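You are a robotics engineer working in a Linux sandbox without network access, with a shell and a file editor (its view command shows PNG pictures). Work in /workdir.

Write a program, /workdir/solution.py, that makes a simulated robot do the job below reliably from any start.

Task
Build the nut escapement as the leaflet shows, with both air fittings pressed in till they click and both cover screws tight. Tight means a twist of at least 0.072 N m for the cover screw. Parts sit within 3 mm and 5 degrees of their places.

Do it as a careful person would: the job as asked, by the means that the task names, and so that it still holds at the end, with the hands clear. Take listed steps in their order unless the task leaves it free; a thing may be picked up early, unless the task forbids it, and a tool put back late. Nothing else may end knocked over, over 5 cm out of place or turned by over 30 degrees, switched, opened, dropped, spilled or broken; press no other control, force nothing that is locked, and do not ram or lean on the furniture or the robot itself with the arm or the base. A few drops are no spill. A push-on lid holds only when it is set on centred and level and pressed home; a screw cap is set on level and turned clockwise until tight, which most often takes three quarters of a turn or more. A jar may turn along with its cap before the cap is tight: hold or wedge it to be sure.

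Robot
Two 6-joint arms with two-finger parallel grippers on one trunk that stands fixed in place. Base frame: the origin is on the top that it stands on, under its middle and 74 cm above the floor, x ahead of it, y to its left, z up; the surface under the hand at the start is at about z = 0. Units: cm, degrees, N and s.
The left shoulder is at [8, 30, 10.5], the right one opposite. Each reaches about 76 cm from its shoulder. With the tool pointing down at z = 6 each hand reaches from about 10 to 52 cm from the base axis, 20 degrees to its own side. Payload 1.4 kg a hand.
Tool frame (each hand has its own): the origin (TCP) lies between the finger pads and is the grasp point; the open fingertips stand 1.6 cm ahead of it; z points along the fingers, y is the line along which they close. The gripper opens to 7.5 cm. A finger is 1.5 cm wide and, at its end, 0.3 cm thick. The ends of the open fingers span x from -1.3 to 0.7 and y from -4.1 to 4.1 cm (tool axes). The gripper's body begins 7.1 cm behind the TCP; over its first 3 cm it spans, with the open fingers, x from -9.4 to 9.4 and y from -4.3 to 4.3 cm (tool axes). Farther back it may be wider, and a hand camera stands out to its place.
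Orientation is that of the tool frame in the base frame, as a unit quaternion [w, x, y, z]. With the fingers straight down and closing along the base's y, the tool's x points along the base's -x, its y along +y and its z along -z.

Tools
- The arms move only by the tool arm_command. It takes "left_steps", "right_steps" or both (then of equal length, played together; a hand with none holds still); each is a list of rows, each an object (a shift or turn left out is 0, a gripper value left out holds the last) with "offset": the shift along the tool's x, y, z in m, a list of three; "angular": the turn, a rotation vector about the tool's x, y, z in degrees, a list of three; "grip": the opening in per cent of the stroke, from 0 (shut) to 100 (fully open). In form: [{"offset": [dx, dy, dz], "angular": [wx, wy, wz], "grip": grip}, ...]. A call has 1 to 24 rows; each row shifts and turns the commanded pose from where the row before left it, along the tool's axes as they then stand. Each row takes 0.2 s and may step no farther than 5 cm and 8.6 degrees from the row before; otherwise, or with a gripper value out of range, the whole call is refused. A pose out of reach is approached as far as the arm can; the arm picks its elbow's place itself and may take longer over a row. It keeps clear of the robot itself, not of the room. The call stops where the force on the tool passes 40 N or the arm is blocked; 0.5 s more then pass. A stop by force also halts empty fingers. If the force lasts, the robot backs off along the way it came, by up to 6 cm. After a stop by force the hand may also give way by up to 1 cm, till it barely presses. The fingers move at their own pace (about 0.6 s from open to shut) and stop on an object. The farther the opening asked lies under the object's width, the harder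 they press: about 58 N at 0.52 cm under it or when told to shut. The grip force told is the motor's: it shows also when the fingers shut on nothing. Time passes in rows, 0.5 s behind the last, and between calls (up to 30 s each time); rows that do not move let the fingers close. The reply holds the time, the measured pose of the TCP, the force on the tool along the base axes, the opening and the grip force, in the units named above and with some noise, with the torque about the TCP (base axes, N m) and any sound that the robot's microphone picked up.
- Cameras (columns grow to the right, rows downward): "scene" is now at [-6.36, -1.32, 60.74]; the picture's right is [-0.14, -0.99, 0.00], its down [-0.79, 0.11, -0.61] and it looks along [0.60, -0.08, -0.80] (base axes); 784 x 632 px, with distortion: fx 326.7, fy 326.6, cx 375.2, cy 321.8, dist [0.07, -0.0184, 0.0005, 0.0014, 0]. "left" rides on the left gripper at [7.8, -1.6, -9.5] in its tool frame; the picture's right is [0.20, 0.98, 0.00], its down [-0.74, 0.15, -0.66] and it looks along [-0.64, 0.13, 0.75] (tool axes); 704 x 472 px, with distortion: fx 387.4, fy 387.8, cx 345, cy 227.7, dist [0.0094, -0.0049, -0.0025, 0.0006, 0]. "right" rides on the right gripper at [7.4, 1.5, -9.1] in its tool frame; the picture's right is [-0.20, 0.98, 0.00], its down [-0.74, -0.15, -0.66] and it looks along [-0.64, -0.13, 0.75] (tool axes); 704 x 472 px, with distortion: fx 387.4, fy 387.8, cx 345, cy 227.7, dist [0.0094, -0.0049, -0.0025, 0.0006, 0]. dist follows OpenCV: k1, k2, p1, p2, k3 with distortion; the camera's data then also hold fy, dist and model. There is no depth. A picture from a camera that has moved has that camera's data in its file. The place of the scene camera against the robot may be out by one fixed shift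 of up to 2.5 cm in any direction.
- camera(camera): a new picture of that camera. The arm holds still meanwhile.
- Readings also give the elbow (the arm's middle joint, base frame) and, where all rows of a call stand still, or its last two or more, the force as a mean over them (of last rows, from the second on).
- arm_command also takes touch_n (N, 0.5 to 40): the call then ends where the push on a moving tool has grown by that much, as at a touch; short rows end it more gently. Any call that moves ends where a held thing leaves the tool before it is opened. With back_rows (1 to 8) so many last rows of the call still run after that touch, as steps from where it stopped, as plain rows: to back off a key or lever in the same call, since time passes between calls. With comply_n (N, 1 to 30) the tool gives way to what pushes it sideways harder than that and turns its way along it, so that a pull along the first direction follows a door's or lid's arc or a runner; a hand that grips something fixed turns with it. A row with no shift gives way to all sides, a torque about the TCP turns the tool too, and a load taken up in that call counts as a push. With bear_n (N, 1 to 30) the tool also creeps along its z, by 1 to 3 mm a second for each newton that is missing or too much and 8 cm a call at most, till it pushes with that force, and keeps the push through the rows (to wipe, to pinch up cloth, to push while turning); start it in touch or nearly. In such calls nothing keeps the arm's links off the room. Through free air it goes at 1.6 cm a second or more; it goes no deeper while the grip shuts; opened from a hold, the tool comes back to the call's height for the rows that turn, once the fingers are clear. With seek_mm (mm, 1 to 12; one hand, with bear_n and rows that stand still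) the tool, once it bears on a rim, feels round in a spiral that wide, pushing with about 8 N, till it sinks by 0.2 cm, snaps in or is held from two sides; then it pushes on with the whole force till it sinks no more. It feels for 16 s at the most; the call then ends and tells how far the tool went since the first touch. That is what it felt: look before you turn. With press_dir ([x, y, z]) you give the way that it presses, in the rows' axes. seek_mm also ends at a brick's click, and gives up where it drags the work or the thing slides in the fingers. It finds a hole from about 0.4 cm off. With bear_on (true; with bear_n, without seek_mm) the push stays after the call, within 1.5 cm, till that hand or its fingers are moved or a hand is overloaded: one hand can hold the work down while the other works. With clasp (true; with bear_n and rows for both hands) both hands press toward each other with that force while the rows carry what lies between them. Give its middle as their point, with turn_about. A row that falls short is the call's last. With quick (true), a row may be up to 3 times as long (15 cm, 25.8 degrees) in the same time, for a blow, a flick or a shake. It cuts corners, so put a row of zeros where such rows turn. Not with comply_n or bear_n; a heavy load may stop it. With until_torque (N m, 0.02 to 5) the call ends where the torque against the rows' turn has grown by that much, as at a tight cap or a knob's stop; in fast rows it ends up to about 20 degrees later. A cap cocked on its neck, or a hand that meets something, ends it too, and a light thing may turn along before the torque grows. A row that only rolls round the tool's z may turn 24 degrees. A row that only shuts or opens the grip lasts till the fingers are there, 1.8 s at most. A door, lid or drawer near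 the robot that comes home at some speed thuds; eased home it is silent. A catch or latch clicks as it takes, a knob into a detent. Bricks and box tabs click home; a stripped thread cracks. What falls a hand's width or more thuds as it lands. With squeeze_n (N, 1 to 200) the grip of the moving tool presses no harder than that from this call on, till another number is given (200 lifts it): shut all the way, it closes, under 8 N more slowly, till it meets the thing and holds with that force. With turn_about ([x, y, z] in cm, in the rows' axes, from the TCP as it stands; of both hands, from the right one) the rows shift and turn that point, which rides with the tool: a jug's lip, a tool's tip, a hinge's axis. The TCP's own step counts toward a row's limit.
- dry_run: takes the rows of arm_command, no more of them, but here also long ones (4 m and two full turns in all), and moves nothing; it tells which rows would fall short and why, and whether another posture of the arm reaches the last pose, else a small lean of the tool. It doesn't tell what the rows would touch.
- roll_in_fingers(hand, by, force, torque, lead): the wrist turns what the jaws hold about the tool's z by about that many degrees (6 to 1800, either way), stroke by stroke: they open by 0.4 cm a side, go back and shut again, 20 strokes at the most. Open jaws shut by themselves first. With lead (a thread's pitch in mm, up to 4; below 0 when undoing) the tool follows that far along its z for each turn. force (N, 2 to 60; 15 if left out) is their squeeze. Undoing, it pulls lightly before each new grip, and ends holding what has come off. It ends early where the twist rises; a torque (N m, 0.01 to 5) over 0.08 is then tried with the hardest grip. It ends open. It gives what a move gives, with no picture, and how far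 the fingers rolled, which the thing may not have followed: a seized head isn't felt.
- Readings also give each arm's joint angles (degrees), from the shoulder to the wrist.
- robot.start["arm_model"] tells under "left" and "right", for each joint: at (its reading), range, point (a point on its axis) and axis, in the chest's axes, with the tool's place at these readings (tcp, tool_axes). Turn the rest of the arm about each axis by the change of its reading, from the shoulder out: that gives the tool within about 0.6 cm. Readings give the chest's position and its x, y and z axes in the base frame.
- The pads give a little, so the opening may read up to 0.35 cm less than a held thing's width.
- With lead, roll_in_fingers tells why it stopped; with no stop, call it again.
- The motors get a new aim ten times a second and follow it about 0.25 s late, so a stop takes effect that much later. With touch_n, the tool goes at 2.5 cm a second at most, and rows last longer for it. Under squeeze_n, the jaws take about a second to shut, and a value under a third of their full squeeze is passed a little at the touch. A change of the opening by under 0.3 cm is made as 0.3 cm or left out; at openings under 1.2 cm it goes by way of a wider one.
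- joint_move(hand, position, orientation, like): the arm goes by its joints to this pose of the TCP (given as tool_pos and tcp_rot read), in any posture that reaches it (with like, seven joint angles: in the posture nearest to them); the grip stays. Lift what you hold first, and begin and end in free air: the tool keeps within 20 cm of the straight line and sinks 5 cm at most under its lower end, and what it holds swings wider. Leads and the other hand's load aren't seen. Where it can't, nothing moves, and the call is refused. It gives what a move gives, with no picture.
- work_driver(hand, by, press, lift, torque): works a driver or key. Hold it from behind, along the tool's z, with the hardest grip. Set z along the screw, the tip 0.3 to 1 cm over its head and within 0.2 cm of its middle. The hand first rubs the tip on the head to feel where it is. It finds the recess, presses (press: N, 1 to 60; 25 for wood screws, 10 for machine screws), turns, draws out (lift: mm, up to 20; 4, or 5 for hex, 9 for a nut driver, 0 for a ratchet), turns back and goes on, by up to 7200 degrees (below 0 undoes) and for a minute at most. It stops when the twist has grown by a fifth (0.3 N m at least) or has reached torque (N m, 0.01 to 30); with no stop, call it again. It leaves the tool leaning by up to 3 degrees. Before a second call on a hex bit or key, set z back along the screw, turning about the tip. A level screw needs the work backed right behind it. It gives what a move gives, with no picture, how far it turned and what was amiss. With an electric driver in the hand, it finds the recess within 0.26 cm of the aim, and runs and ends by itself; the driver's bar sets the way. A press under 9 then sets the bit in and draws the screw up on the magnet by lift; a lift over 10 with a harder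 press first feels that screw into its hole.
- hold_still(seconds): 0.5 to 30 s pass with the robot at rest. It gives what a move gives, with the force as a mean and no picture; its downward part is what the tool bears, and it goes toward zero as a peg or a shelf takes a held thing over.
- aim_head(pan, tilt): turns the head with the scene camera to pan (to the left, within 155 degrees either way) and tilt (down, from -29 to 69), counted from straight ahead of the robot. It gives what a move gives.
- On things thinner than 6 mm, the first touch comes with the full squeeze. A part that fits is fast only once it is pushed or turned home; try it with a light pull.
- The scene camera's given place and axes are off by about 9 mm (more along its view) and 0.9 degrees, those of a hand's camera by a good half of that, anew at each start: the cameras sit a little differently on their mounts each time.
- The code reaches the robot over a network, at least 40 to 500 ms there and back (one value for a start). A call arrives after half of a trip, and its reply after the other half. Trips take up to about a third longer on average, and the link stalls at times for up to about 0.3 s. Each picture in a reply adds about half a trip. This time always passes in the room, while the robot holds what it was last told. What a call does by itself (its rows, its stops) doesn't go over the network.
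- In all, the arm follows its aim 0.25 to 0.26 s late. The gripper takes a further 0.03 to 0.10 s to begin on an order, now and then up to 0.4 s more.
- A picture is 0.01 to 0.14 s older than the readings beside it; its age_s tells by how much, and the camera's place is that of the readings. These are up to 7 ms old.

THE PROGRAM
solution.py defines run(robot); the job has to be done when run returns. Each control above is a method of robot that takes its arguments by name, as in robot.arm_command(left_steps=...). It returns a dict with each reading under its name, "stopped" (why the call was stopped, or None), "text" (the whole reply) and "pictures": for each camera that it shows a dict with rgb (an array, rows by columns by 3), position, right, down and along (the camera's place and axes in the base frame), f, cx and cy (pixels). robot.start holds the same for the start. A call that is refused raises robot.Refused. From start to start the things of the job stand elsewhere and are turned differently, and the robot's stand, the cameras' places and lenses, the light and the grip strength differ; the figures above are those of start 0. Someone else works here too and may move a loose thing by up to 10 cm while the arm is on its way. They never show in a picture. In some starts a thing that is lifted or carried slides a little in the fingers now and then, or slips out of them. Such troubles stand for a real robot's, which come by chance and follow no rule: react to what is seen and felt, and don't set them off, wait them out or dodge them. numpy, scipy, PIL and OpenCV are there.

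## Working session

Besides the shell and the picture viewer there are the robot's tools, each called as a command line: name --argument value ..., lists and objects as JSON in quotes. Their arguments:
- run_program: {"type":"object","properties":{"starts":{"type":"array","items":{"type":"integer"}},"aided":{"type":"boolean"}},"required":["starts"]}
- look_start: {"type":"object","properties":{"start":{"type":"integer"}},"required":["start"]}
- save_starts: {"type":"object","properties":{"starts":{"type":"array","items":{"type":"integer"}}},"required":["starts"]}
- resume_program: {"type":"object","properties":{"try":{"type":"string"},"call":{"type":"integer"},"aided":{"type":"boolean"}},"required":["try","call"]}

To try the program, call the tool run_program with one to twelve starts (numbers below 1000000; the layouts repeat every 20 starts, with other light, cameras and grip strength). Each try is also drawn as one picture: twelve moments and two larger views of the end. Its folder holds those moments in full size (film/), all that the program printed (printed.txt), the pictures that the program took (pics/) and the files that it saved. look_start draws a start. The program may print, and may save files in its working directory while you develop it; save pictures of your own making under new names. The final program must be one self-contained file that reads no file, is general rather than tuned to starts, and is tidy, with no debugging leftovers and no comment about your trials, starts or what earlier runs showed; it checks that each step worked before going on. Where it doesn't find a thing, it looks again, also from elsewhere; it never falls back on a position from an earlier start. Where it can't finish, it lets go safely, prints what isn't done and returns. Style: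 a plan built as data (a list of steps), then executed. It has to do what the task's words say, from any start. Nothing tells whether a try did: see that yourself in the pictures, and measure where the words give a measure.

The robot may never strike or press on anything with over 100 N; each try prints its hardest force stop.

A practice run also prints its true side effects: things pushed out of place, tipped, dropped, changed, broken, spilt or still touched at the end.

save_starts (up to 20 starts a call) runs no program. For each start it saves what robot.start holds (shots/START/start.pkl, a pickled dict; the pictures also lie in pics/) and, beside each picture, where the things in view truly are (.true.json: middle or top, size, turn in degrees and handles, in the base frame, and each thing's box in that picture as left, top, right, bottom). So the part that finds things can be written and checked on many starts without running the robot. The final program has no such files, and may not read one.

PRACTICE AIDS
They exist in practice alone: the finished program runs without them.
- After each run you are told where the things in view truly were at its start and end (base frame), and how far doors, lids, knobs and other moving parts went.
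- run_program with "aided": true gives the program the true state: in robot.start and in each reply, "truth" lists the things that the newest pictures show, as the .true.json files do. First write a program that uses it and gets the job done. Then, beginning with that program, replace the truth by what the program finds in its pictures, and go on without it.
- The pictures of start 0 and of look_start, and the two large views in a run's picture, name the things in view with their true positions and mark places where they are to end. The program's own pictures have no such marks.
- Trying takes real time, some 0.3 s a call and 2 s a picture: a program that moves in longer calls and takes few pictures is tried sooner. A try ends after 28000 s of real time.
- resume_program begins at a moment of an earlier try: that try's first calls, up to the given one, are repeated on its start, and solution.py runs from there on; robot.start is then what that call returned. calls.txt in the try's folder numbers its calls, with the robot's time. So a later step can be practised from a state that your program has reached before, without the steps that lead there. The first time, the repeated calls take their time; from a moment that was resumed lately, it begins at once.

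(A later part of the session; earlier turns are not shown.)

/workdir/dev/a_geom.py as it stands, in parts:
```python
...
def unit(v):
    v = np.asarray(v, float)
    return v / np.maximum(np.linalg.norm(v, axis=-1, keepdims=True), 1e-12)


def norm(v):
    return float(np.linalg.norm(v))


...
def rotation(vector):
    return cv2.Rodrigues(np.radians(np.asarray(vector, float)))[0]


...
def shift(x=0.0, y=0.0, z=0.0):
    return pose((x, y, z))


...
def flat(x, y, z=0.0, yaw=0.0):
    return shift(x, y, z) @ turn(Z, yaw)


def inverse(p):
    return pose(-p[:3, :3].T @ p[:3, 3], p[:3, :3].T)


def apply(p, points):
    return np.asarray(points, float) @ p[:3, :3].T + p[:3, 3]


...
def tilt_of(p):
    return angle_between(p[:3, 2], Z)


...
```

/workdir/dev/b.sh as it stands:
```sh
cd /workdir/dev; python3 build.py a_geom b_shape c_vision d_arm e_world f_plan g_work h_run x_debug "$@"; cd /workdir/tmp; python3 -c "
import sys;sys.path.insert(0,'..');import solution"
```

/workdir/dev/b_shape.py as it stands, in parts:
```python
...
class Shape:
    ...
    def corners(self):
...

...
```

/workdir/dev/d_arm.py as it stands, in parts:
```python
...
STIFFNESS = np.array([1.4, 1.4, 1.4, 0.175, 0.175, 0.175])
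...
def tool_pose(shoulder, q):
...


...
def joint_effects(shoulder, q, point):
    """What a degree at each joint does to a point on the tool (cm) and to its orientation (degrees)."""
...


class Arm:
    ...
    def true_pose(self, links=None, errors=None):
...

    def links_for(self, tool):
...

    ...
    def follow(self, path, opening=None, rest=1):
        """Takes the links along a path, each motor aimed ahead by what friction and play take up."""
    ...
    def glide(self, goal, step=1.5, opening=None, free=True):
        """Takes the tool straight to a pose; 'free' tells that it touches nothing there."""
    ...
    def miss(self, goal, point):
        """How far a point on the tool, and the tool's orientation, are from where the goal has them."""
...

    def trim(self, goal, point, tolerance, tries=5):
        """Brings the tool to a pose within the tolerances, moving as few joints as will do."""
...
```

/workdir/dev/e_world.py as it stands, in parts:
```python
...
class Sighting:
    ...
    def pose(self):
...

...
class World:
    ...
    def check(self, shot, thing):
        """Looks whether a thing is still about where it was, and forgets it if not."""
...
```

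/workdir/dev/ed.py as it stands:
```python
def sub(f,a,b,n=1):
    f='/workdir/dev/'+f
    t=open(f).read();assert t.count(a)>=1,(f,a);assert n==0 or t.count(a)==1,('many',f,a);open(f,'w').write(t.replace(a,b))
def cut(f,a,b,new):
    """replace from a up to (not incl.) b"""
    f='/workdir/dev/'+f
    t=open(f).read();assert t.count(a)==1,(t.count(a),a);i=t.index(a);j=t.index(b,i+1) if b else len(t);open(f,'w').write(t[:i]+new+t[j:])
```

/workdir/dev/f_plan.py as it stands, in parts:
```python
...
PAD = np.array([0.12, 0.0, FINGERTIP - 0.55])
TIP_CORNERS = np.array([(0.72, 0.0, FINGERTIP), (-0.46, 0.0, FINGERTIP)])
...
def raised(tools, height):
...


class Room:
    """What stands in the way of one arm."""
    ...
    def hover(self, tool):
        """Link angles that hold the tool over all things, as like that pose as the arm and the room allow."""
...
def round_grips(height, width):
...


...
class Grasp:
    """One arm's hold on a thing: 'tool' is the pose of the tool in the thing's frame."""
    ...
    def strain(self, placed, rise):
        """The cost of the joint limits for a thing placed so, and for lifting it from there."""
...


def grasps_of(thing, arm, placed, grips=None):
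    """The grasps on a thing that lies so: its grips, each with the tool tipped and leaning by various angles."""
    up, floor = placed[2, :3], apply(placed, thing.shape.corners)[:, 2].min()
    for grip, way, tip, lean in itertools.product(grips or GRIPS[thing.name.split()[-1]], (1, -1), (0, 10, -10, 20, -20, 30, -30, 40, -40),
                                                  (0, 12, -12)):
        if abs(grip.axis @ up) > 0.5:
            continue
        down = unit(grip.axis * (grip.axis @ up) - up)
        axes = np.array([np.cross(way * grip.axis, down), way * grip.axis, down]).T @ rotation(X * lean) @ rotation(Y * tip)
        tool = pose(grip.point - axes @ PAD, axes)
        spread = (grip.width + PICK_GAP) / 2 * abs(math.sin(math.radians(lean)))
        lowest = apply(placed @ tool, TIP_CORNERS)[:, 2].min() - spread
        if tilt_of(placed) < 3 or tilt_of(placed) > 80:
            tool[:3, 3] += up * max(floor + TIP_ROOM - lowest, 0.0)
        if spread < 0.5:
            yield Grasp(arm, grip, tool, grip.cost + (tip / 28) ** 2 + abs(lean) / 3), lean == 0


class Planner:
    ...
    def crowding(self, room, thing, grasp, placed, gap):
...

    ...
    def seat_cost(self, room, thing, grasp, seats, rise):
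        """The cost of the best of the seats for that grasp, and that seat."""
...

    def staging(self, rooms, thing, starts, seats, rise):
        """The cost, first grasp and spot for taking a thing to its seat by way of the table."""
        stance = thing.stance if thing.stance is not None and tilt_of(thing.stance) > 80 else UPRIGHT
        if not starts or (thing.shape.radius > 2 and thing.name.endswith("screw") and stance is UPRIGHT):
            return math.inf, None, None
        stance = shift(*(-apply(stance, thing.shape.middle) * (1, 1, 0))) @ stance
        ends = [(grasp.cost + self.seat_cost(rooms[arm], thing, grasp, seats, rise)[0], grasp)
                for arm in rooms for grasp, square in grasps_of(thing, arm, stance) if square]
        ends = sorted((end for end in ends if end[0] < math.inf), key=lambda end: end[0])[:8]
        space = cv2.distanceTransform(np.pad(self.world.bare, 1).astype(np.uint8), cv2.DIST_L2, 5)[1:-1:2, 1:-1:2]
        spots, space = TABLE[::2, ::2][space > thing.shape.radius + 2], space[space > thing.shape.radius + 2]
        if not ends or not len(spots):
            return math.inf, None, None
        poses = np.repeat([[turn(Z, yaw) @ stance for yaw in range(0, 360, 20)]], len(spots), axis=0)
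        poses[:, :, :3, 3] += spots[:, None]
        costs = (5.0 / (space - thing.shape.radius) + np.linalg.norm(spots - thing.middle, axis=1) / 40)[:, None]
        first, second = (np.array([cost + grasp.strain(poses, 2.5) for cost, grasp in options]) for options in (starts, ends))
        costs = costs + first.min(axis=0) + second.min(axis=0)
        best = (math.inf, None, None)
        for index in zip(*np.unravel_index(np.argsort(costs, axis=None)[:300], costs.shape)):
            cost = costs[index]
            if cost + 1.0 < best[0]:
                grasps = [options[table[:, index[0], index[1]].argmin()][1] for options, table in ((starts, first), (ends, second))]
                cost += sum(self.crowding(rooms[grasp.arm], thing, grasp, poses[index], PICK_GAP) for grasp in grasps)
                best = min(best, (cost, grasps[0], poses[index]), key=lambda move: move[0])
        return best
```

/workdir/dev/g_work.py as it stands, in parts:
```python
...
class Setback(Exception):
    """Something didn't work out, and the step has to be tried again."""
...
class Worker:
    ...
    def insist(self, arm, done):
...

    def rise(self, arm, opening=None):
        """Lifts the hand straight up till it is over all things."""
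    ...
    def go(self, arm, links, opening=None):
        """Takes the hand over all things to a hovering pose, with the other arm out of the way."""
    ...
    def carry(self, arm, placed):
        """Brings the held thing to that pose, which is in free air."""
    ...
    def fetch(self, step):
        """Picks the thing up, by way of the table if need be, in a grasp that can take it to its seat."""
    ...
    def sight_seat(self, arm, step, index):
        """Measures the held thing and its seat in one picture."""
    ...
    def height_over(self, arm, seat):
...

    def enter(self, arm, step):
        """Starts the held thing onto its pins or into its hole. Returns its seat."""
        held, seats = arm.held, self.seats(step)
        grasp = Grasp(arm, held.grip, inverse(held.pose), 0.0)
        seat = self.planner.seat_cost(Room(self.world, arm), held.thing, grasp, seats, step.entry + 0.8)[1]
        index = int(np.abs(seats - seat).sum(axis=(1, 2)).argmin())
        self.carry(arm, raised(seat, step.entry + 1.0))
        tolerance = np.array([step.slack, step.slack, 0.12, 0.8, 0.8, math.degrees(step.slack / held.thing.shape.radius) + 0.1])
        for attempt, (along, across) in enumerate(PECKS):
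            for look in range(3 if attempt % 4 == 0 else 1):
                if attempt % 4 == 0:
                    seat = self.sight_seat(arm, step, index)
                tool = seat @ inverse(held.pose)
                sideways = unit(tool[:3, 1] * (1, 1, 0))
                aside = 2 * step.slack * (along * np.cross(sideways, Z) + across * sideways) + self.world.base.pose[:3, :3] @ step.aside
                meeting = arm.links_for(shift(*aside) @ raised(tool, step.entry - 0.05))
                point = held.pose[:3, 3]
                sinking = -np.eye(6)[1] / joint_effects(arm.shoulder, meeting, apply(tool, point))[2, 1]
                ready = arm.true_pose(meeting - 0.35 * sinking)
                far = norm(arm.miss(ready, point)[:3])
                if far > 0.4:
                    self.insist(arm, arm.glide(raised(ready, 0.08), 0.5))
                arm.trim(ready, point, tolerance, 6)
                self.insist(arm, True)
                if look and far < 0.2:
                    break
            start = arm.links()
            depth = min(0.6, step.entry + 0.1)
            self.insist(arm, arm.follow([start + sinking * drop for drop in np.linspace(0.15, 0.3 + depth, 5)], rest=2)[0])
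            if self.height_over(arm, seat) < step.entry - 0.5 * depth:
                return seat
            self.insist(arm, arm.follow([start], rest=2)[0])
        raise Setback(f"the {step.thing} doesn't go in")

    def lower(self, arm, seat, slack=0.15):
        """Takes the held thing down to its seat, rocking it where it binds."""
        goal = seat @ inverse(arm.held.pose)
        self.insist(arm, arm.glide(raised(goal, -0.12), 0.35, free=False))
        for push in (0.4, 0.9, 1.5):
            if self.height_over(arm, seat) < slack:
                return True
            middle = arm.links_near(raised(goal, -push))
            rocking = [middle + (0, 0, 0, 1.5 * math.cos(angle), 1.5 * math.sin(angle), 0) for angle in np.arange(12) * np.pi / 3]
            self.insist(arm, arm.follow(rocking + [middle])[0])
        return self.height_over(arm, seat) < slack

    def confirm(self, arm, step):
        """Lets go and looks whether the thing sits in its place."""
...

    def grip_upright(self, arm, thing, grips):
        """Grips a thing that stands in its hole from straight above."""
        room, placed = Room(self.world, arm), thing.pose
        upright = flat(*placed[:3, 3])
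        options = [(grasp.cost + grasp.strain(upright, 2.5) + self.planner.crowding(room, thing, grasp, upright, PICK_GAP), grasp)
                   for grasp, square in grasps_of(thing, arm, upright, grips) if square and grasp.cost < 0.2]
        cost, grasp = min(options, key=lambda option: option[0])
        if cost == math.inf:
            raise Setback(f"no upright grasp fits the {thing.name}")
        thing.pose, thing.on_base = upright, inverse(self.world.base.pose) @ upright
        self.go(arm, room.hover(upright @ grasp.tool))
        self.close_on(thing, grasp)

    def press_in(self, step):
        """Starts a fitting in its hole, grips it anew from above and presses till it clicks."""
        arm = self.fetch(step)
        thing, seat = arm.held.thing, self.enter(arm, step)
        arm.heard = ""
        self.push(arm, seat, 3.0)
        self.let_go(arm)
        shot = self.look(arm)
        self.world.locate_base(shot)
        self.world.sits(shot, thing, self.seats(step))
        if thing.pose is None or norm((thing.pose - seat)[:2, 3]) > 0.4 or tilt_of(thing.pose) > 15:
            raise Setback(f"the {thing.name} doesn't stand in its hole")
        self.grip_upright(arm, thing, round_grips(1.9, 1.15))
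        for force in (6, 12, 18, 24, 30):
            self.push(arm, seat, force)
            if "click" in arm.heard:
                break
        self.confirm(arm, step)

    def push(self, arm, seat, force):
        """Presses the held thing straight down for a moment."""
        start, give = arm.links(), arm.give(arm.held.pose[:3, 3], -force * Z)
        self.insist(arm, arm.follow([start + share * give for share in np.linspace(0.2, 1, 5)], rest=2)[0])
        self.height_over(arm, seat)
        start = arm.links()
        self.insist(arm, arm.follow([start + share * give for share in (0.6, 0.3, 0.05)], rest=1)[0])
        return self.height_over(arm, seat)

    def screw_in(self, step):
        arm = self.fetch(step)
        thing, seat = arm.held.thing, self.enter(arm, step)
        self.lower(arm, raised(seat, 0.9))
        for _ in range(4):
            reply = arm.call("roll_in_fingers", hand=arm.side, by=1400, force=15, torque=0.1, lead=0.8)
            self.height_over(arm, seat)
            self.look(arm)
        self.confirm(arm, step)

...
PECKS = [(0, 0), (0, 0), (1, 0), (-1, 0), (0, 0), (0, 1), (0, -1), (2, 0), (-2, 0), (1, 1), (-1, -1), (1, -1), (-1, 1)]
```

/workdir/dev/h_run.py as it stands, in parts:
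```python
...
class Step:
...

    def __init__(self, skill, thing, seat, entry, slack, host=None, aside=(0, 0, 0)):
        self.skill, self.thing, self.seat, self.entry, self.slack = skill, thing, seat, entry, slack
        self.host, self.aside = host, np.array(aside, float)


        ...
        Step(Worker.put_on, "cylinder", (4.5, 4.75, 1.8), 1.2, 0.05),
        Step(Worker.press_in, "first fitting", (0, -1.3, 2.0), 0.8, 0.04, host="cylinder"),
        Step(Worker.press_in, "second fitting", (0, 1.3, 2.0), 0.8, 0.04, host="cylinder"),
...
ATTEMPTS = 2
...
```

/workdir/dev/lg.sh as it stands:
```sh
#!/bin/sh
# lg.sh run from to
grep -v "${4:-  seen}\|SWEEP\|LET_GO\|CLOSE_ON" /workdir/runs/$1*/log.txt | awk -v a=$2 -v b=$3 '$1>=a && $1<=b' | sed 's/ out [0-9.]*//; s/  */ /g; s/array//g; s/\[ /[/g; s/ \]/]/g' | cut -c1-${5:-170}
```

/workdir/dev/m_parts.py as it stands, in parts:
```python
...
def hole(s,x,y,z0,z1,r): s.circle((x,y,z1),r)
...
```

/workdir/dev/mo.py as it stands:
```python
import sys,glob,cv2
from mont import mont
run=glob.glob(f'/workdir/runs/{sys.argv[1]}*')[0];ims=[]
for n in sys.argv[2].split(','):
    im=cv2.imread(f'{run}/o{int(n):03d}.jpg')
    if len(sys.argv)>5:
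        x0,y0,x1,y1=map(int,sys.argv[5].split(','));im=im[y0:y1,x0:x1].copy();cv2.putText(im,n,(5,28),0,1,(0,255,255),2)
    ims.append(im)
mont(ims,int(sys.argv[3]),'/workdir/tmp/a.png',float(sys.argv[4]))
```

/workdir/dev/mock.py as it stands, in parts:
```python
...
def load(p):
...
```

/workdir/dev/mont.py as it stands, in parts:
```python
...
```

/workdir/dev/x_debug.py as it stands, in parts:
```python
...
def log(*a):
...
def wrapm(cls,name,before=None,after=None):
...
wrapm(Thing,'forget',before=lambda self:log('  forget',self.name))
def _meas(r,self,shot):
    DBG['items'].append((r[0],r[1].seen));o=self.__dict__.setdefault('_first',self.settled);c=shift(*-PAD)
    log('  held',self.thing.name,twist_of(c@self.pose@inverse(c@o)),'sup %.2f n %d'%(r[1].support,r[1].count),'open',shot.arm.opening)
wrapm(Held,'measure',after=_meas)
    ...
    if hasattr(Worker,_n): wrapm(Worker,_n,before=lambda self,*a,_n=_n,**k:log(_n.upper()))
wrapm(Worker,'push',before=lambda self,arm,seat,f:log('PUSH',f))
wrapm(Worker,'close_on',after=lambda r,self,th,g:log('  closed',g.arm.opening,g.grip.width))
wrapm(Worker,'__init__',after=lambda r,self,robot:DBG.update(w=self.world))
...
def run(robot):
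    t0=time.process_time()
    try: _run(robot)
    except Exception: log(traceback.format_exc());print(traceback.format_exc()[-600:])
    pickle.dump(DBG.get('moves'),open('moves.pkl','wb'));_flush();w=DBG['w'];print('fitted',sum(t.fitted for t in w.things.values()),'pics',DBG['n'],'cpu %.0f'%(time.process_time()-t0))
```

```bash
cd /workdir/dev; sh lg.sh 018_start24 190 600 '  seen\|  base\|trim True' 200; echo; sh lg.sh 018_start20 170 600 '  seen\|  base\|trim True' 200
```

```text
 190.3 #22 trim False 4 [0.16 0.02 -0.03 0.15 -0.47 -0.14] bias [0.01 -0.33 0.12 -0.09 0.12 -0.3] fr [0.32 1.08 0.74 0.93 0.73 0.76]
 192.4 #22 forget first fitting
 192.4 #22 closed 1.14 1.28
 192.4 #22 SET_DOWN
 198.8 #23 held first fitting [-0. -0. -0. 0. 0. 0.] sup 0.77 n 78 open 1.14
 204.9 #23 plan first fitting ('left', ([0. , 0. , 1.9]), 'tilt 40', ([-63., 54., 57., 37., 18., 22.])) True None
 219.5 #24 plan first fitting ('left', ([0. , 0. , 1.9]), 'tilt 40', ([-63., 58., 49., 41., 19., 23.])) True None
 228.9 #25 trim False 3 [0.09 -0. 0.32 0.04 -0.32 -0.09] bias [-0.15 -0.17 -0.82 0.18 0.25 -0.12] fr [0.38 1.08 0.84 0.77 0.42 0.62]
 234.8 #25 trim False 4 [0.07 0.11 -0.17 0.22 0.1 0.08] bias [-0.15 -0.17 -0.53 -0.06 0.05 -0.23] fr [0.38 1.08 0.78 0.75 0.62 0.62]
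 237.0 #25 forget first fitting
 237.0 #25 closed 1.04 1.28
 237.0 #25 ENTER
 246.8 #26 held first fitting [0.01 0.06 -0.01 0.03 -1.06 0.12] sup 0.79 n 65 open 1.04
 246.8 #26 host cylinder [4.49 4.74 1.83 -0.02 -0.14 -0.22]
 255.7 #26 trim False 6 [0.11 -0.09 0.04 -0.01 0.08 -0.09] bias [0.02 -0.23 0.26 -0.21 0.3 -0.09] fr [0.46 1.2 0.91 0.64 0.87 0.72]
 255.7 #27 held first fitting [0.02 0.05 -0.01 0.02 -1.02 0.16] sup 0.77 n 64 open 1.04
 255.7 #27 host cylinder [4.5 4.74 1.82 -0. -0.13 -0.28]
 264.1 #27 height 0.42 off [-0.07 -0.05 0.42 -0.98 1.22 0.77] lag [0.24 1.03 0.51 0.12 0.81 -0.67] F [-0.5 -1.1 1.1]
 264.1 #27 PUSH 3.0
 266.0 #27 height 0.23 off [-0.05 -0.08 0.23 -1.12 1.21 0.97] lag [0.23 1.63 1.12 -0.79 -3.59 -0.76] F [2.1 -0.7 4.4]
 267.4 #27 height 0.51 off [0. -0.13 0.51 -1.45 0.87 1.] lag [0.31 -1.16 -0.62 0.31 0.76 0.52] F [0.1 -0.4 -2.7]
 270.9 #28 SITS first fitting True [-0.05 -0.02 0. 0.04 -0.08 2.03] sup 0.91
 270.9 #28 GRIP_UPRIGHT
 277.1 #29 host first fitting [4.49 3.47 3.84 0.01 0.02 89.28]
 281.9 #29 trim False 3 [-0.04 0.1 -0.02 0.77 0.14 0.04] bias [-0.24 -0.15 -0.08 0.06 -0.13 -0.34] fr [0.45 1.25 0.98 0.65 0.74 0.75]
 288.0 #29 trim False 4 [0.03 0.01 -0.1 -0.48 0.04 0.03] bias [-0.18 -0.12 -0.23 0.12 -0.06 -0.27] fr [0.43 1.26 1. 0.67 0.72 0.74]
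 290.2 #29 forget first fitting
 290.2 #29 closed 1.14 1.15
 290.2 #29 PUSH 6
 292.2 #29 height -0.06 off [0.07 0.02 -0.06 0.66 -0.21 14.78] lag [-0.47 2.72 1.81 -1.38 -0.71 -0.65] F [0.6 0.3 10.9]
 293.5 #29 height 0.05 off [0.09 -0.08 0.05 0.36 -0.34 14.73] lag [-0.46 -1. -0.99 0.73 0.51 -0.64] F [0.7 2.1 -1.5]
 293.5 #29 PUSH 12
 295.5 #29 height -0.09 off [0.09 0.01 -0.09 0.82 -0.25 14.47] lag [-0.38 4. 3.03 -2.37 -0.65 0.51] F [-1. 1.6 15.]
 296.9 #29 height 0.06 off [0.1 -0.1 0.06 0.43 -0.38 14.41] lag [-0.4 -0.86 -0.94 0.67 0.42 -0.74] F [-0.1 0.5 -2.1]
 296.9 #29 PUSH 18
 298.9 #29 CALL arm_command None | ['heard: snap']
 298.9 #29 height -0.21 off [0.07 0.07 -0.21 0.97 -0.25 14.2] lag [-0.41 5.5 3.71 -2.93 -0.7 0.49] F [1. -0.6 22.2]
 300.3 #29 height -0.08 off [0.06 -0.05 -0.08 0.53 -0.36 14.22] lag [-0.39 -0.74 -0.98 0.68 0.38 -0.67] F [0.4 0.6 -3.8]
 300.3 #29 PUSH 24
 302.3 #29 height -0.51 off [-0.15 0.16 -0.51 1.31 0.22 14.16] lag [-0.34 6.79 4.6 -4.01 -0.73 0.68] F [-1.3 1.9 26.8]
 303.6 #29 height -0.12 off [0.09 -0.07 -0.12 0.58 -0.4 14.11] lag [-0.4 -0.57 -0.49 0.69 0.33 -0.72] F [-1.4 1.3 -2.4]
 303.6 #29 PUSH 30
 305.6 #29 height -0.88 off [-0.22 0.2 -0.87 1.63 0.63 13.92] lag [-0.29 7.92 5.4 -4.76 -0.77 0.56] F [-0.3 0.5 31.1]
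 307.0 #29 height -0.23 off [0.07 -0.08 -0.24 0.63 -0.39 13.83] lag [-0.33 -0.05 -0.51 0.75 0.26 -0.75] F [0.7 0.6 -0.6]
 310.8 #30 SITS first fitting True [-0.01 -0.02 -0.01 0.04 -0.01 -5.4] sup 0.89
 310.8 #30 plan second fitting ('right', ([0. , 0. , 1.6]), 'tilt 10', ([43., 30., 90., 60., -8., -67.])) False [30.46 -20.28 0.53]
 327.1 #31 plan second fitting ('right', ([0. , 0. , 1.6]), 'tilt 0', ([46., 34., 84., 66., 0., -65.])) False [29.54 -9.72 0.53]
 339.7 #32 trim False 3 [0.13 0.22 0.15 0.73 -0.68 -0.06] bias [-0.05 -0.3 0.48 -0.53 0.02 0.01] fr [0.29 0.96 0.93 0.73 0.65 0.78]
 345.6 #32 forget second fitting
 345.6 #32 closed 1.16 1.28
 345.6 #32 SET_DOWN
 356.3 #33 held second fitting [0. -0. -0. 0. 0. 0.] sup 0.73 n 74 open 1.16
 362.7 #33 plan second fitting ('right', ([0. , 0. , 1.9]), 'tilt 30', ([29., 9., 120., 51., -29., -85.])) True None
 370.4 #34 plan second fitting ('right', ([0. , 0. , 1.9]), 'tilt 30', ([29., 10., 119., 50., -29., -83.])) True None
 387.8 #35 forget second fitting
 387.8 #35 closed 1.08 1.28
 387.8 #35 ENTER
 398.4 #36 held second fitting [-0.04 -0.03 0. -0. -0.94 -0.12] sup 0.74 n 60 open 1.08
 398.4 #36 host cylinder [4.51 4.74 1.81 0.02 -0.12 -0.53]
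 407.4 #36 trim False 6 [-0.05 0.01 -0.01 -0.17 -0.26 -0.22] bias [-0.06 -0.25 0.24 -0.14 -0.59 -0.14] fr [0.35 0.98 1.09 0.63 0.83 0.68]
 407.4 #37 held second fitting [-0.04 -0.03 0.01 0.01 -0.65 -0.11] sup 0.75 n 60 open 1.08
 407.4 #37 host cylinder [4.5 4.74 1.8 0.05 -0.12 -0.52]
 412.2 #37 height 0.23 off [0.05 -0.03 0.23 -1.29 -0.41 0.51] lag [-0.28 0.38 1.68 -0.92 -1.05 -0.34] F [-3.6 -0.4 0.4]
 412.2 #37 PUSH 3.0
 414.2 #37 height 0.02 off [0.1 -0.01 0.02 -1.09 -0.52 0.43] lag [-0.25 1.8 1.25 -0.74 3.04 -0.53] F [-1.2 0. 4.3]
 415.6 #37 height 0.55 off [-0.14 -0.03 0.55 -1.35 -0.02 0.55] lag [-0.24 -1.52 0.8 -0.58 -1.11 -0.26] F [1.5 -0.3 -0.7]
 419.1 #38 SITS second fitting True [-0.03 -0.01 -0. -0.01 -0.07 -1.72] sup 0.87
 419.1 #38 GRIP_UPRIGHT
 419.1 #38 SETBACK no upright grasp fits the second fitting
 419.1 #38 RECOVER
 427.2 #39 SITS second fitting True [-0.06 -0.18 0.03 0.15 -0.15 -1.07] sup 0.83

 178.9 #22 plan first fitting ('left', ([0. , 0. , 1.9]), 'tilt 40', ([-67., 51., 61., 37., -21., -30.])) True None
 193.6 #23 trim False 4 [0.04 -0.2 0.1 -0.42 -0.39 0.24] bias [0.15 0.39 -0.16 -0.27 0.04 -0.11] fr [0.28 1.08 0.95 0.84 0.72 0.57]
 195.7 #23 forget first fitting
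 195.7 #23 closed 1.06 1.28
 195.7 #23 ENTER
 203.0 #24 held first fitting [0.05 0.04 -0.01 0.03 -0.45 0.07] sup 0.82 n 46 open 1.06
 203.0 #24 host cylinder [4.55 4.73 1.82 0.12 0.02 -0.12]
 208.1 #25 held first fitting [0.06 0.04 -0.02 0.02 -0.57 0.06] sup 0.79 n 46 open 1.06
 208.1 #25 host cylinder [4.55 4.73 1.81 0.14 0.02 -0.19]
 210.5 #25 height 0.37 off [-0.07 0.01 0.37 0.55 0.47 -0.42] lag [0.33 1.37 -0.55 0.15 0.96 0.21] F [-5. 1.4 0.]
 210.5 #25 PUSH 3.0
 212.5 #25 height 0.24 off [-0.08 0.07 0.24 0.89 0.45 -0.35] lag [0.36 2.23 0.79 0.56 -3.1 0.26] F [-4.3 0.1 3.3]
 213.8 #25 height 0.79 off [0.22 -0.02 0.79 0.39 -0.39 -0.43] lag [0.31 -1.23 -0.63 -0.93 0.43 0.18] F [-1.2 1.3 -2.3]
 217.3 #26 forget first fitting
 217.3 #26 SITS first fitting False
 217.3 #26 SETBACK the first fitting doesn't stand in its hole
 217.3 #26 RECOVER
 228.9 #27 forget first fitting
 228.9 #27 SITS first fitting False
```

```bash
cd /workdir/dev; sh lg.sh 018_start28 200 600 '  seen\|  base\|trim True' 150 | awk '/ENTER/{f=1} f' | grep -v "trim False" | head -70; echo; sh lg.sh 018_start23 240 600 '  seen\|trim' 150
```

```text
 337.6 #26 ENTER
 346.7 #27 held first fitting [0. 0. -0. 0. 0. 0.] sup 0.86 n 41 open 1.04
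 346.7 #27 host cylinder [4.47 4.73 1.8 0.04 -0.06 -0.24]
 355.3 #28 held first fitting [0. -0. 0.01 0.02 0.29 0.01] sup 0.86 n 40 open 1.04
 355.3 #28 host cylinder [4.47 4.76 1.8 0.04 -0.06 -0.36]
 361.9 #28 height 0.60 off [0.03 0. 0.6 -0.27 0.04 -0.42] lag [0.19 1.37 0.05 1.15 0.91 0.24] F [-1.3 2.3 2.4]
 365.4 #28 height 0.59 off [0.03 0.02 0.59 -0.06 -0.18 -0.42] lag [0.12 1.33 -0.71 0.74 0.72 0.24] F [-2.5 5.2 1.2]
 376.7 #28 height 0.61 off [-0.05 0.1 0.61 0.19 0.2 -1.03] lag [0.12 1.54 0.01 1.29 0.9 0.42] F [-1.9 1.4 4.2]
 388.2 #28 height 0.65 off [-0.25 -0.11 0.65 -0.65 0.89 -0.6] lag [0.03 1.52 -0.83 0.52 0.71 -0.33] F [-1.8 2. 2.6]
 389.6 #29 held first fitting [0. -0. 0.02 0.01 0.13 -0.] sup 0.87 n 40 open 1.04
 389.6 #29 host cylinder [4.47 4.75 1.81 0.04 -0.06 -0.35]
 396.7 #30 held first fitting [0. -0. 0.02 0.02 0.17 -0.01] sup 0.85 n 40 open 1.04
 396.7 #30 host cylinder [4.47 4.75 1.81 0.04 -0.06 -0.32]
 399.5 #30 height 0.69 off [0.26 -0.05 0.69 -0.26 -0.63 -0.68] lag [0.01 1.44 -0.72 0.82 -0.91 -0.35] F [-2.1 3.7 1.3]
 410.8 #30 height 0.67 off [-0.39 -0.03 0.67 0.45 0.44 -1.43] lag [-0.03 1.61 -0.75 0.25 0.65 0.23] F [-2.5 4.3 2.2]
 416.7 #30 height 0.68 off [0.05 0.03 0.68 0.41 -0.76 -0.54] lag [-0.38 1.23 -0.7 0.7 0.89 0.24] F [-1.3 5.1 1.9]
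 428.0 #30 height 0.68 off [0.06 0.09 0.68 -1.79 -0.17 -0.16] lag [0. 1.39 -0.1 -0.25 -0.19 -0.14] F [-0.8 3.5 2.6]
 429.3 #31 held first fitting [0.01 -0. 0.02 0.01 0.15 -0.] sup 0.86 n 41 open 1.04
 429.3 #31 host cylinder [4.47 4.76 1.81 0.04 -0.06 -0.28]
 437.9 #32 held first fitting [0.01 -0. 0.02 0. 0.34 -0.02] sup 0.90 n 41 open 1.04
 437.9 #32 host cylinder [4.47 4.76 1.81 0.04 -0.06 -0.27]
 443.2 #32 height 0.66 off [-0.19 -0.11 0.66 0.03 0.25 -0.7] lag [-0.22 1.66 -0.84 0.2 0.92 0.29] F [-1.7 6.2 3.2]
 454.5 #32 height 0.64 off [-0.33 0.06 0.64 1.01 0.41 -0.87] lag [0.26 1.7 -0.86 0.17 0.78 0.3] F [-3.4 4.7 3.4]
 461.9 #32 height 0.68 off [0. -0.19 0.68 -0.07 0.04 0.39] lag [0.23 1.39 -0.82 0.14 -0.73 -0.26] F [-1.6 2. 1.1]
 473.2 #32 height 0.72 off [-0.08 0.1 0.72 -0.72 0.26 0.66] lag [-0.37 1.39 -1.03 0.17 -1.05 -0.36] F [-0.9 3.6 1.]
 474.6 #33 held first fitting [0.01 -0. 0.02 0.01 0.27 0.] sup 0.88 n 41 open 1.04
 474.6 #33 host cylinder [4.47 4.76 1.82 0.04 -0.06 -0.15]
 477.7 #34 held first fitting [0.01 -0. 0.02 0.01 0.03 -0.01] sup 0.89 n 41 open 1.04
 477.7 #34 host cylinder [4.47 4.76 1.81 0.04 -0.06 -0.16]
 480.3 #34 height 0.62 off [0.06 -0.27 0.62 -0.64 -0.71 0.49] lag [0.02 1.4 -1.1 1.08 -0.68 -0.5] F [-0.4 4.4 0.1]
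 481.6 #34 SETBACK the first fitting doesn't go in
 481.6 #34 RECOVER
 501.0 #35 forget first fitting
 501.0 #35 SITS first fitting False

 248.1 #30 plan first fitting ('left', ([0. , 0. , 1.9]), 'tilt 40', ([-78., 8., 127., 7., -18., -23.])) True None
 257.7 #31 forget first fitting
 257.7 #31 closed 1.08 1.28
 257.7 #31 ENTER
 266.2 #32 held first fitting [-0.04 0.04 -0.03 0.08 -0.69 0.17] sup 0.80 n 50 open 1.08
 266.2 #32 base [0.08 -0.1 -0.07 0.17 -0.47 0.1] sup 0.90 in 0.94 vis 0.65 n 383 sd [0.007, 0.011, 0.02]
 266.2 #32 host cylinder [4.53 4.72 1.79 0.14 0.09 0.34]
 274.7 #33 held first fitting [-0.03 0.05 -0.03 0.05 -0.56 0.14] sup 0.82 n 50 open 1.08
 274.7 #33 base [-0.07 -0.04 0.04 -0.09 -0.05 0.07] sup 0.91 in 0.94 vis 0.62 n 364 sd [0.007, 0.011, 0.019]
 274.7 #33 host cylinder [4.54 4.72 1.79 0.15 0.1 0.37]
 280.9 #34 held first fitting [-0.04 0.04 -0.04 0.06 -0.55 0.15] sup 0.79 n 50 open 1.08
 280.9 #34 base [-0.04 -0.03 0.02 -0.06 -0.04 0.04] sup 0.90 in 0.95 vis 0.62 n 364 sd [0.007, 0.011, 0.018]
 280.9 #34 host cylinder [4.55 4.72 1.79 0.15 0.1 0.31]
 285.6 #34 height 0.47 off [-0.01 -0.01 0.47 0.05 0.24 -0.02] lag [0.35 1.39 0.5 0.5 -0.42 0.74] F [-1.6 -0.2 2.5]
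 285.6 #34 PUSH 3.0
 287.5 #34 height 0.34 off [-0.05 0.01 0.34 0.17 0.11 -0.22] lag [0.31 1.72 1.25 -0.77 -3.06 0.44] F [-2.7 0. 4.5]
 288.9 #34 height 0.62 off [0.04 -0. 0.62 -0.1 -0.08 -0.17] lag [0.24 -0.93 -0.52 0.18 0.92 0.44] F [-3.3 0.3 -1.8]
 292.6 #35 base [0. 0.01 0.05 -0.12 -0.04 0.07] sup 0.90 in 0.95 vis 0.66 n 390 sd [0.008, 0.012, 0.023]
 292.6 #35 forget first fitting
 292.6 #35 SITS first fitting False
 292.6 #35 SETBACK the first fitting doesn't stand in its hole
 292.6 #35 RECOVER
 304.1 #36 base [0.21 0.06 -0.04 -0.06 -0.04 -0.08] sup 0.82 in 0.99 vis 0.58 n 342 sd [0.01, 0.007, 0.015]
 304.1 #36 forget first fitting
 304.1 #36 SITS first fitting False
```

```bash
cd /workdir/dev; grep "plan first" /workdir/runs/018_start28/log.txt | tail -1; python3 mo.py 018_start28 26,28,30,34 2 1.0 400,250,1050,750; cp /workdir/tmp/a.png /workdir/tmp/b.png; python3 mo.py 018_start23 31,34,35,36 2 1.0 400,250,1050,750
```

```text
 317.3 #25   plan first fitting ('left', array([0. , 0. , 1.9]), 'tilt 40', array([-72.,  33.,  91.,  22., -22., -40.])) True None
```

View /workdir/tmp/b.png

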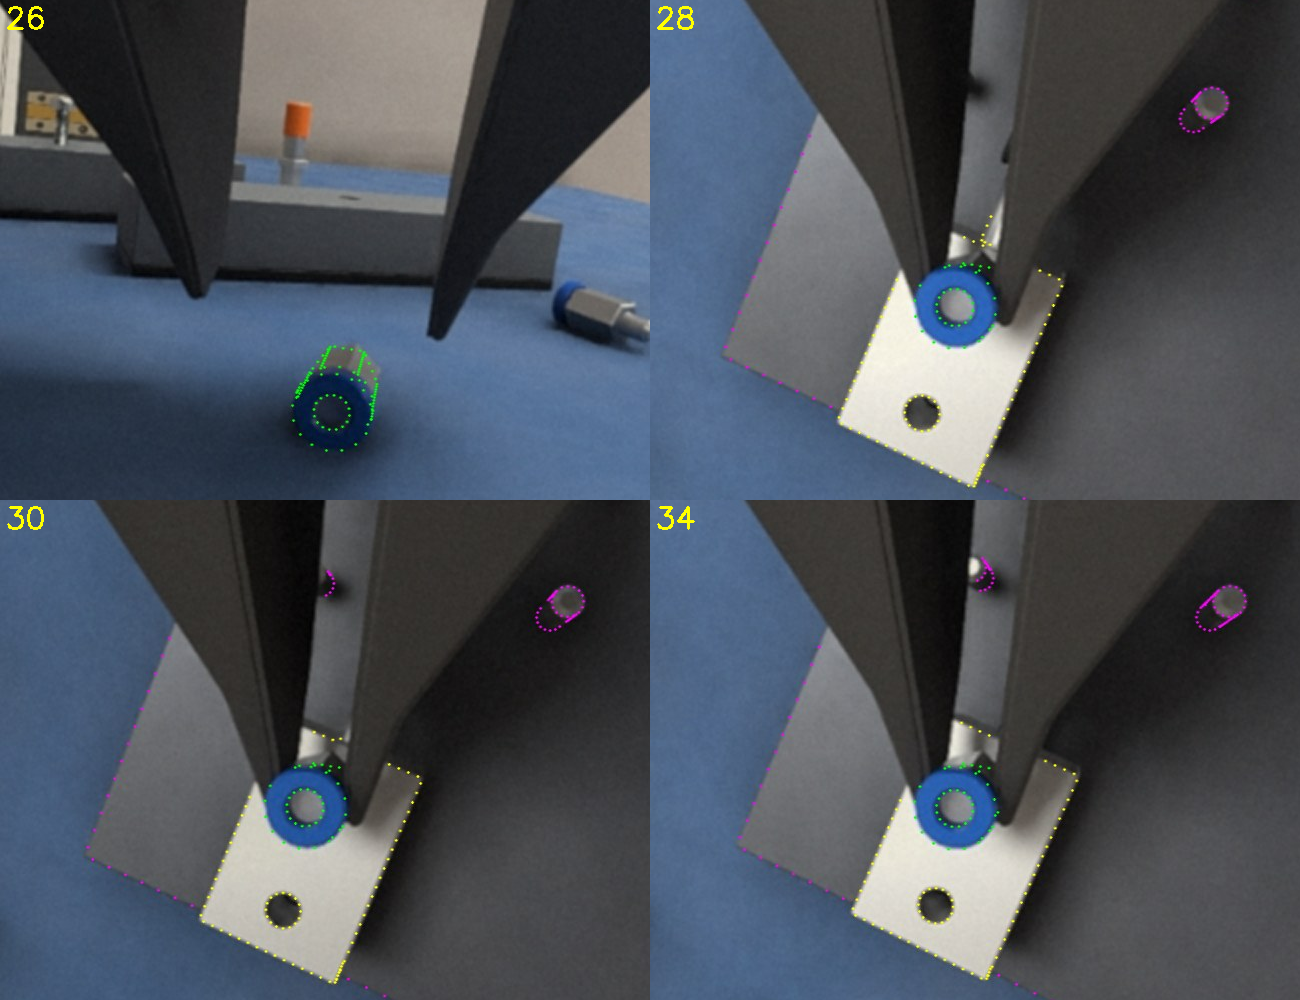

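View /workdir/tmp/a.png

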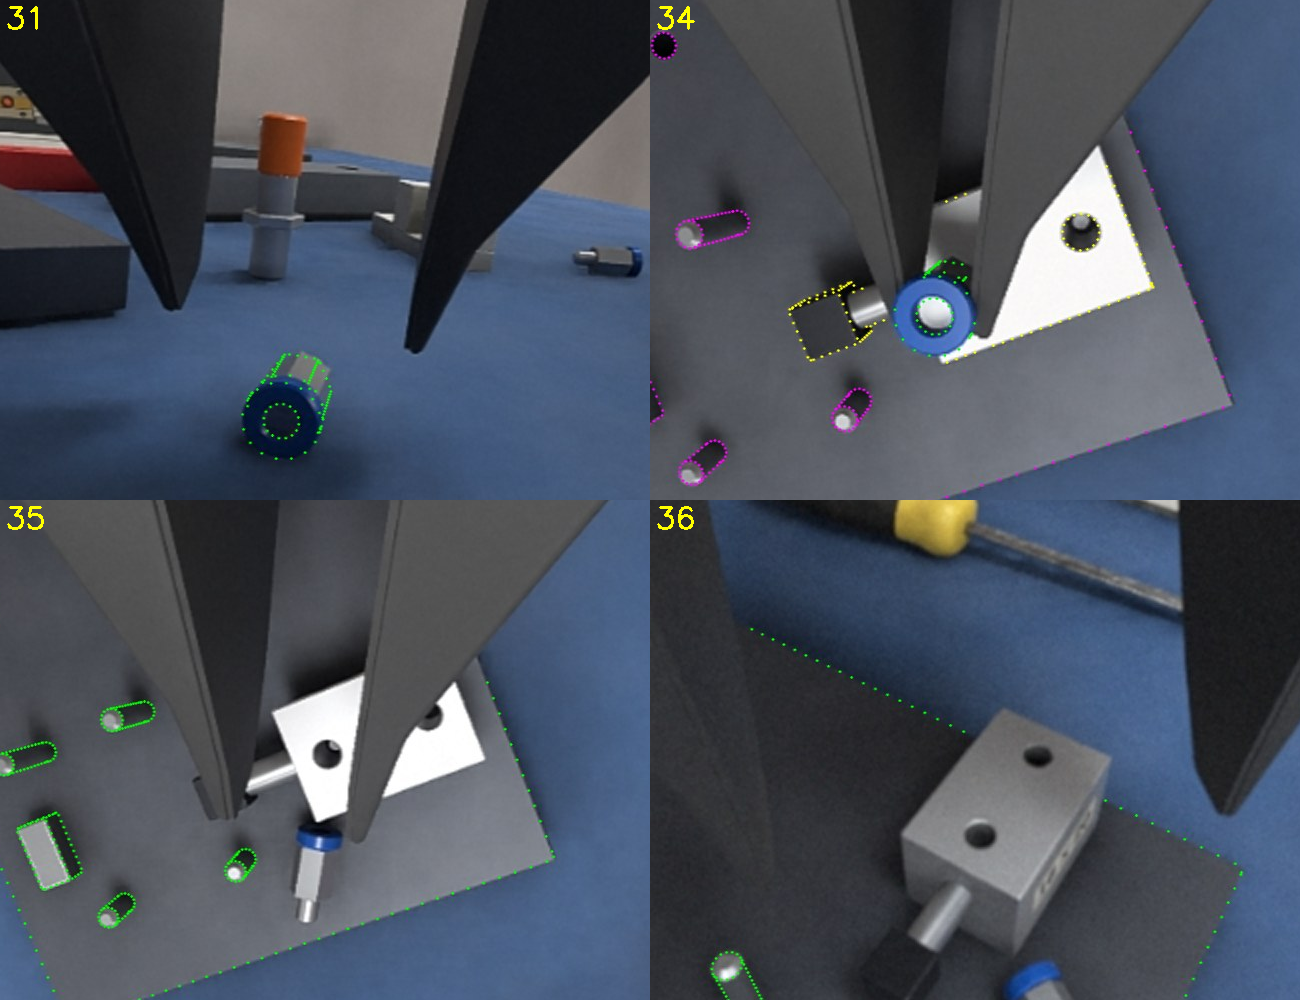

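```bash
cd /workdir/dev; cat > /tmp/e2.py <<'EOF'
import sys; sys.path.insert(0,'/workdir/dev')
from ed import *
cut('g_work.py','    def enter(self, arm, step):','    def lower(self','''    def enter(self, arm, step):
        """Starts the held thing onto its pins or into its hole. Returns its seat."""
        held, seats = arm.held, self.seats(step)
        grasp = Grasp(arm, held.grip, inverse(held.pose), 0.0)
        seat = self.planner.seat_cost(Room(self.world, arm), held.thing, grasp, seats, step.entry + 0.8)[1]
        index = int(np.abs(seats - seat).sum(axis=(1, 2)).argmin())
        across = unit((seat @ grasp.tool)[:3, 1] * (1, 1, 0))
        along = np.cross(across, Z) * (1 if (seat @ grasp.tool)[:3, 2] @ np.cross(across, Z) > 0 else -1)
        leaning = rotation(np.cross(Z, along) * step.lean)

        def placed(height, aside, tipped=leaning):
            return pose(seat[:3, 3] + aside + (step.entry + height) * Z, tipped @ seat[:3, :3])

        self.carry(arm, placed(1.0, 0.0))
        tolerance = np.array([step.slack, step.slack, 0.12, 0.8, 0.8, math.degrees(step.slack / held.thing.shape.radius) + 0.1])
        for attempt, offset in enumerate(PECKS):
            aside = 2 * step.slack * np.array(offset) @ (along, across) + self.world.base.pose[:3, :3] @ step.aside
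            for look in range(3 if attempt % 4 == 0 else 1):
                if attempt % 4 == 0:
                    seat = self.sight_seat(arm, step, index)
                meeting = arm.links_for(placed(0.01 * step.lean - 0.05, aside - 0.015 * step.lean * along) @ inverse(held.pose))
                point = held.pose[:3, 3]
                sinking = -np.eye(6)[1] / joint_effects(arm.shoulder, meeting, apply(tool_pose(arm.shoulder, meeting), point))[2, 1]
                ready = arm.true_pose(meeting - 0.35 * sinking)
                far = norm(arm.miss(ready, point)[:3])
                if far > 0.4:
                    self.insist(arm, arm.glide(raised(ready, 0.08), 0.5))
                arm.trim(ready, point, tolerance, 6)
                self.insist(arm, True)
                if look and far < 0.2:
                    break
            start = arm.links()
            self.insist(arm, arm.follow([start + sinking * drop for drop in np.linspace(0.15, 0.9, 5)], rest=2)[0])
            if step.lean:
                self.height_over(arm, seat)
                self.insist(arm, arm.glide(placed(-0.5, aside + 0.25 * along) @ inverse(held.pose), 0.1, free=False))
                self.height_over(arm, seat)
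                self.insist(arm, arm.glide(placed(-0.9, aside, np.eye(3)) @ inverse(held.pose), 0.5, free=False))
            if self.height_over(arm, seat) < step.entry - (0.45 if step.lean else 0.3):
                return seat
            self.insist(arm, arm.follow([arm.links() - 0.5 * sinking] * bool(step.lean) + [start], rest=2)[0])
        raise Setback(f"the {step.thing} doesn't go in")

''')
cut('g_work.py','    def grip_upright(self','    def screw_in(','''    def press_in(self, step):
        """Stands a fitting in its hole, and presses on it with the fingertips till it clicks."""
        arm = self.fetch(step)
        thing = arm.held.thing
        self.enter(arm, step)
        self.confirm(arm, step)
        arm, tool = self.planner.pressing(thing)
        self.go(arm, Room(self.world, arm).hover(thing.pose @ tool), 0.0)
        self.insist(arm, arm.glide(raised(thing.pose @ tool, 1.0), opening=0.0))
        self.world.check(self.look(arm), thing)
        goal = shift(*thing.pose[:3, 3]) @ pose(matrix=(thing.pose @ tool)[:3, :3]) @ shift(*-inverse(tool)[:3, 3])
        self.insist(arm, arm.glide(goal, 0.5))
        arm.trim(goal, TIP_CORNERS.mean(axis=0), np.array([0.08, 0.08, 0.12, 2, 2, 2]))
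        start, arm.heard = arm.links(), ""
        give = arm.give(TIP_CORNERS.mean(axis=0), -Z)
        touching = arm.links_for(raised(arm.true_pose(), -0.3))
        for low, high in itertools.pairwise((0, 4, 10, 15, 20, 26, 32)):
            self.insist(arm, arm.follow([touching + force * give for force in np.linspace(low, high, 4)[1:]], rest=2)[0])
            log("press", high, arm.miss(goal, TIP_CORNERS.mean(axis=0)), arm.force)
            if "snap" in arm.heard:
                break
        self.insist(arm, arm.follow([touching + force * give for force in np.linspace(high, 0, 5)[1:]] + [start])[0])
        self.rise(arm)
        if "snap" not in arm.heard:
            raise Setback(f"the {thing.name} doesn't click")

''')
sub('f_plan.py','    def staging(self','''    def pressing(self, thing):
        """The arm, and the pose of its shut fingers just over a standing thing, that can press hardest on that."""
        top, options = thing.shape.corners[:, 2].max(), []
        for arm in self.world.arms:
            room = Room(self.world, arm)
            for grasp, square in grasps_of(thing, arm, thing.pose, round_grips(top + 0.85, 0.0)):
                cost = grasp.cost + grasp.strain(thing.pose, 2.5)
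                if square and grasp.cost < 0.6 and cost < math.inf:
                    tool = thing.pose @ grasp.tool
                    links = arm.links_for(tool)
                    levers = joint_effects(arm.shoulder, links, apply(tool_pose(arm.shoulder, links), PAD))[2]
                    options.append((cost + 3 * norm(levers / STIFFNESS), len(options), room, grasp))
        for _, _, room, grasp in sorted(options):
            if self.crowding(room, thing, grasp, thing.pose, 0.0) < math.inf:
                return grasp.arm, grasp.tool
        return None, None

    def staging(self''')
sub('f_plan.py','def grasps_of(thing, arm, placed, grips=None):','def grasps_of(thing, arm, placed, grips=None):')
sub('h_run.py','host=None, aside=(0, 0, 0)):','host=None, aside=(0, 0, 0), lean=0.0):')
sub('h_run.py','self.host, self.aside = host, np.array(aside, float)','self.host, self.aside, self.lean = host, np.array(aside, float), lean')
sub('h_run.py','0.8, 0.04, host="cylinder")','0.8, 0.06, host="cylinder", lean=11.0)',0)
sub('x_debug.py',"wrapm(Worker,'push',before=lambda self,arm,seat,f:log('PUSH',f))\n","")
sub('x_debug.py',"'open',shot.arm.opening)","'open',shot.arm.opening,tru(self.thing,shot.arm.true_pose()@self.pose,DBG['w']))")
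sub('x_debug.py',"def _meas(",'''def tru(th,P,w):
    key=th.name.split()[-1];T=[t for t in DBG.get('truth') or () if t['name'].split()[-1]==key]
    if not T: return ''
    c=apply(P,th.shape.middle);t=min(T,key=lambda t:norm(c-t['centre']));b=w.base.pose
    k=[t for t in DBG['truth0'] if t['name']=='escapement base'];bt=flat(*(k[0]['centre'][:2] if k else b[:2,3]),yaw=k[0]['yaw'] if k else -90)
    return 'true err %s tilt %.1f/%d'%((apply(inverse(b),c)-apply(inverse(bt),t['centre'])).round(2),tilt_of(P),t['tilt'])
def _meas(''')
sub('x_debug.py',"    t0=time.process_time()\n",'''    t0=time.process_time();cam=robot.camera;DBG['truth0']=list(robot.start.get('truth') or ())
    def camera(**k):
        r=cam(**k);DBG['truth']=r.get('truth');DBG['truth0']+=[t for t in r.get('truth') or () if t['name']=='escapement base'];return r
    robot.camera=camera
''')
EOF
python3 /tmp/e2.py; cat > q1.py <<'EOF'
_P=PLAN;ATTEMPTS=1
_run0=_run
def _run(robot):
    global PLAN
    fit=robot.start['truth'][0]['centre'][0] in FITS
    PLAN=[s for s in _P if s.thing in(('cylinder','first fitting','second fitting') if fit else ('plate','first rail','second rail','cover','first screw','second screw'))]
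    _run0(robot)
EOF
python3 - <<'EOF'
import pickle
print([(s,pickle.load(open(f'/workdir/shots/{s}/start.pkl','rb')).get('truth')) for s in (0,)])
EOF
sed -i "s/fit=robot.start\['truth'\]\[0\]\['centre'\]\[0\] in FITS/fit=any(t['centre'][:2] in ([17.9,16.2],[22.8,27.0],[20.7,23.1],[21.6,37.4]) for t in robot.start['truth'])/" q1.py; sh b.sh q1
```

```text
[(0, None)]
```

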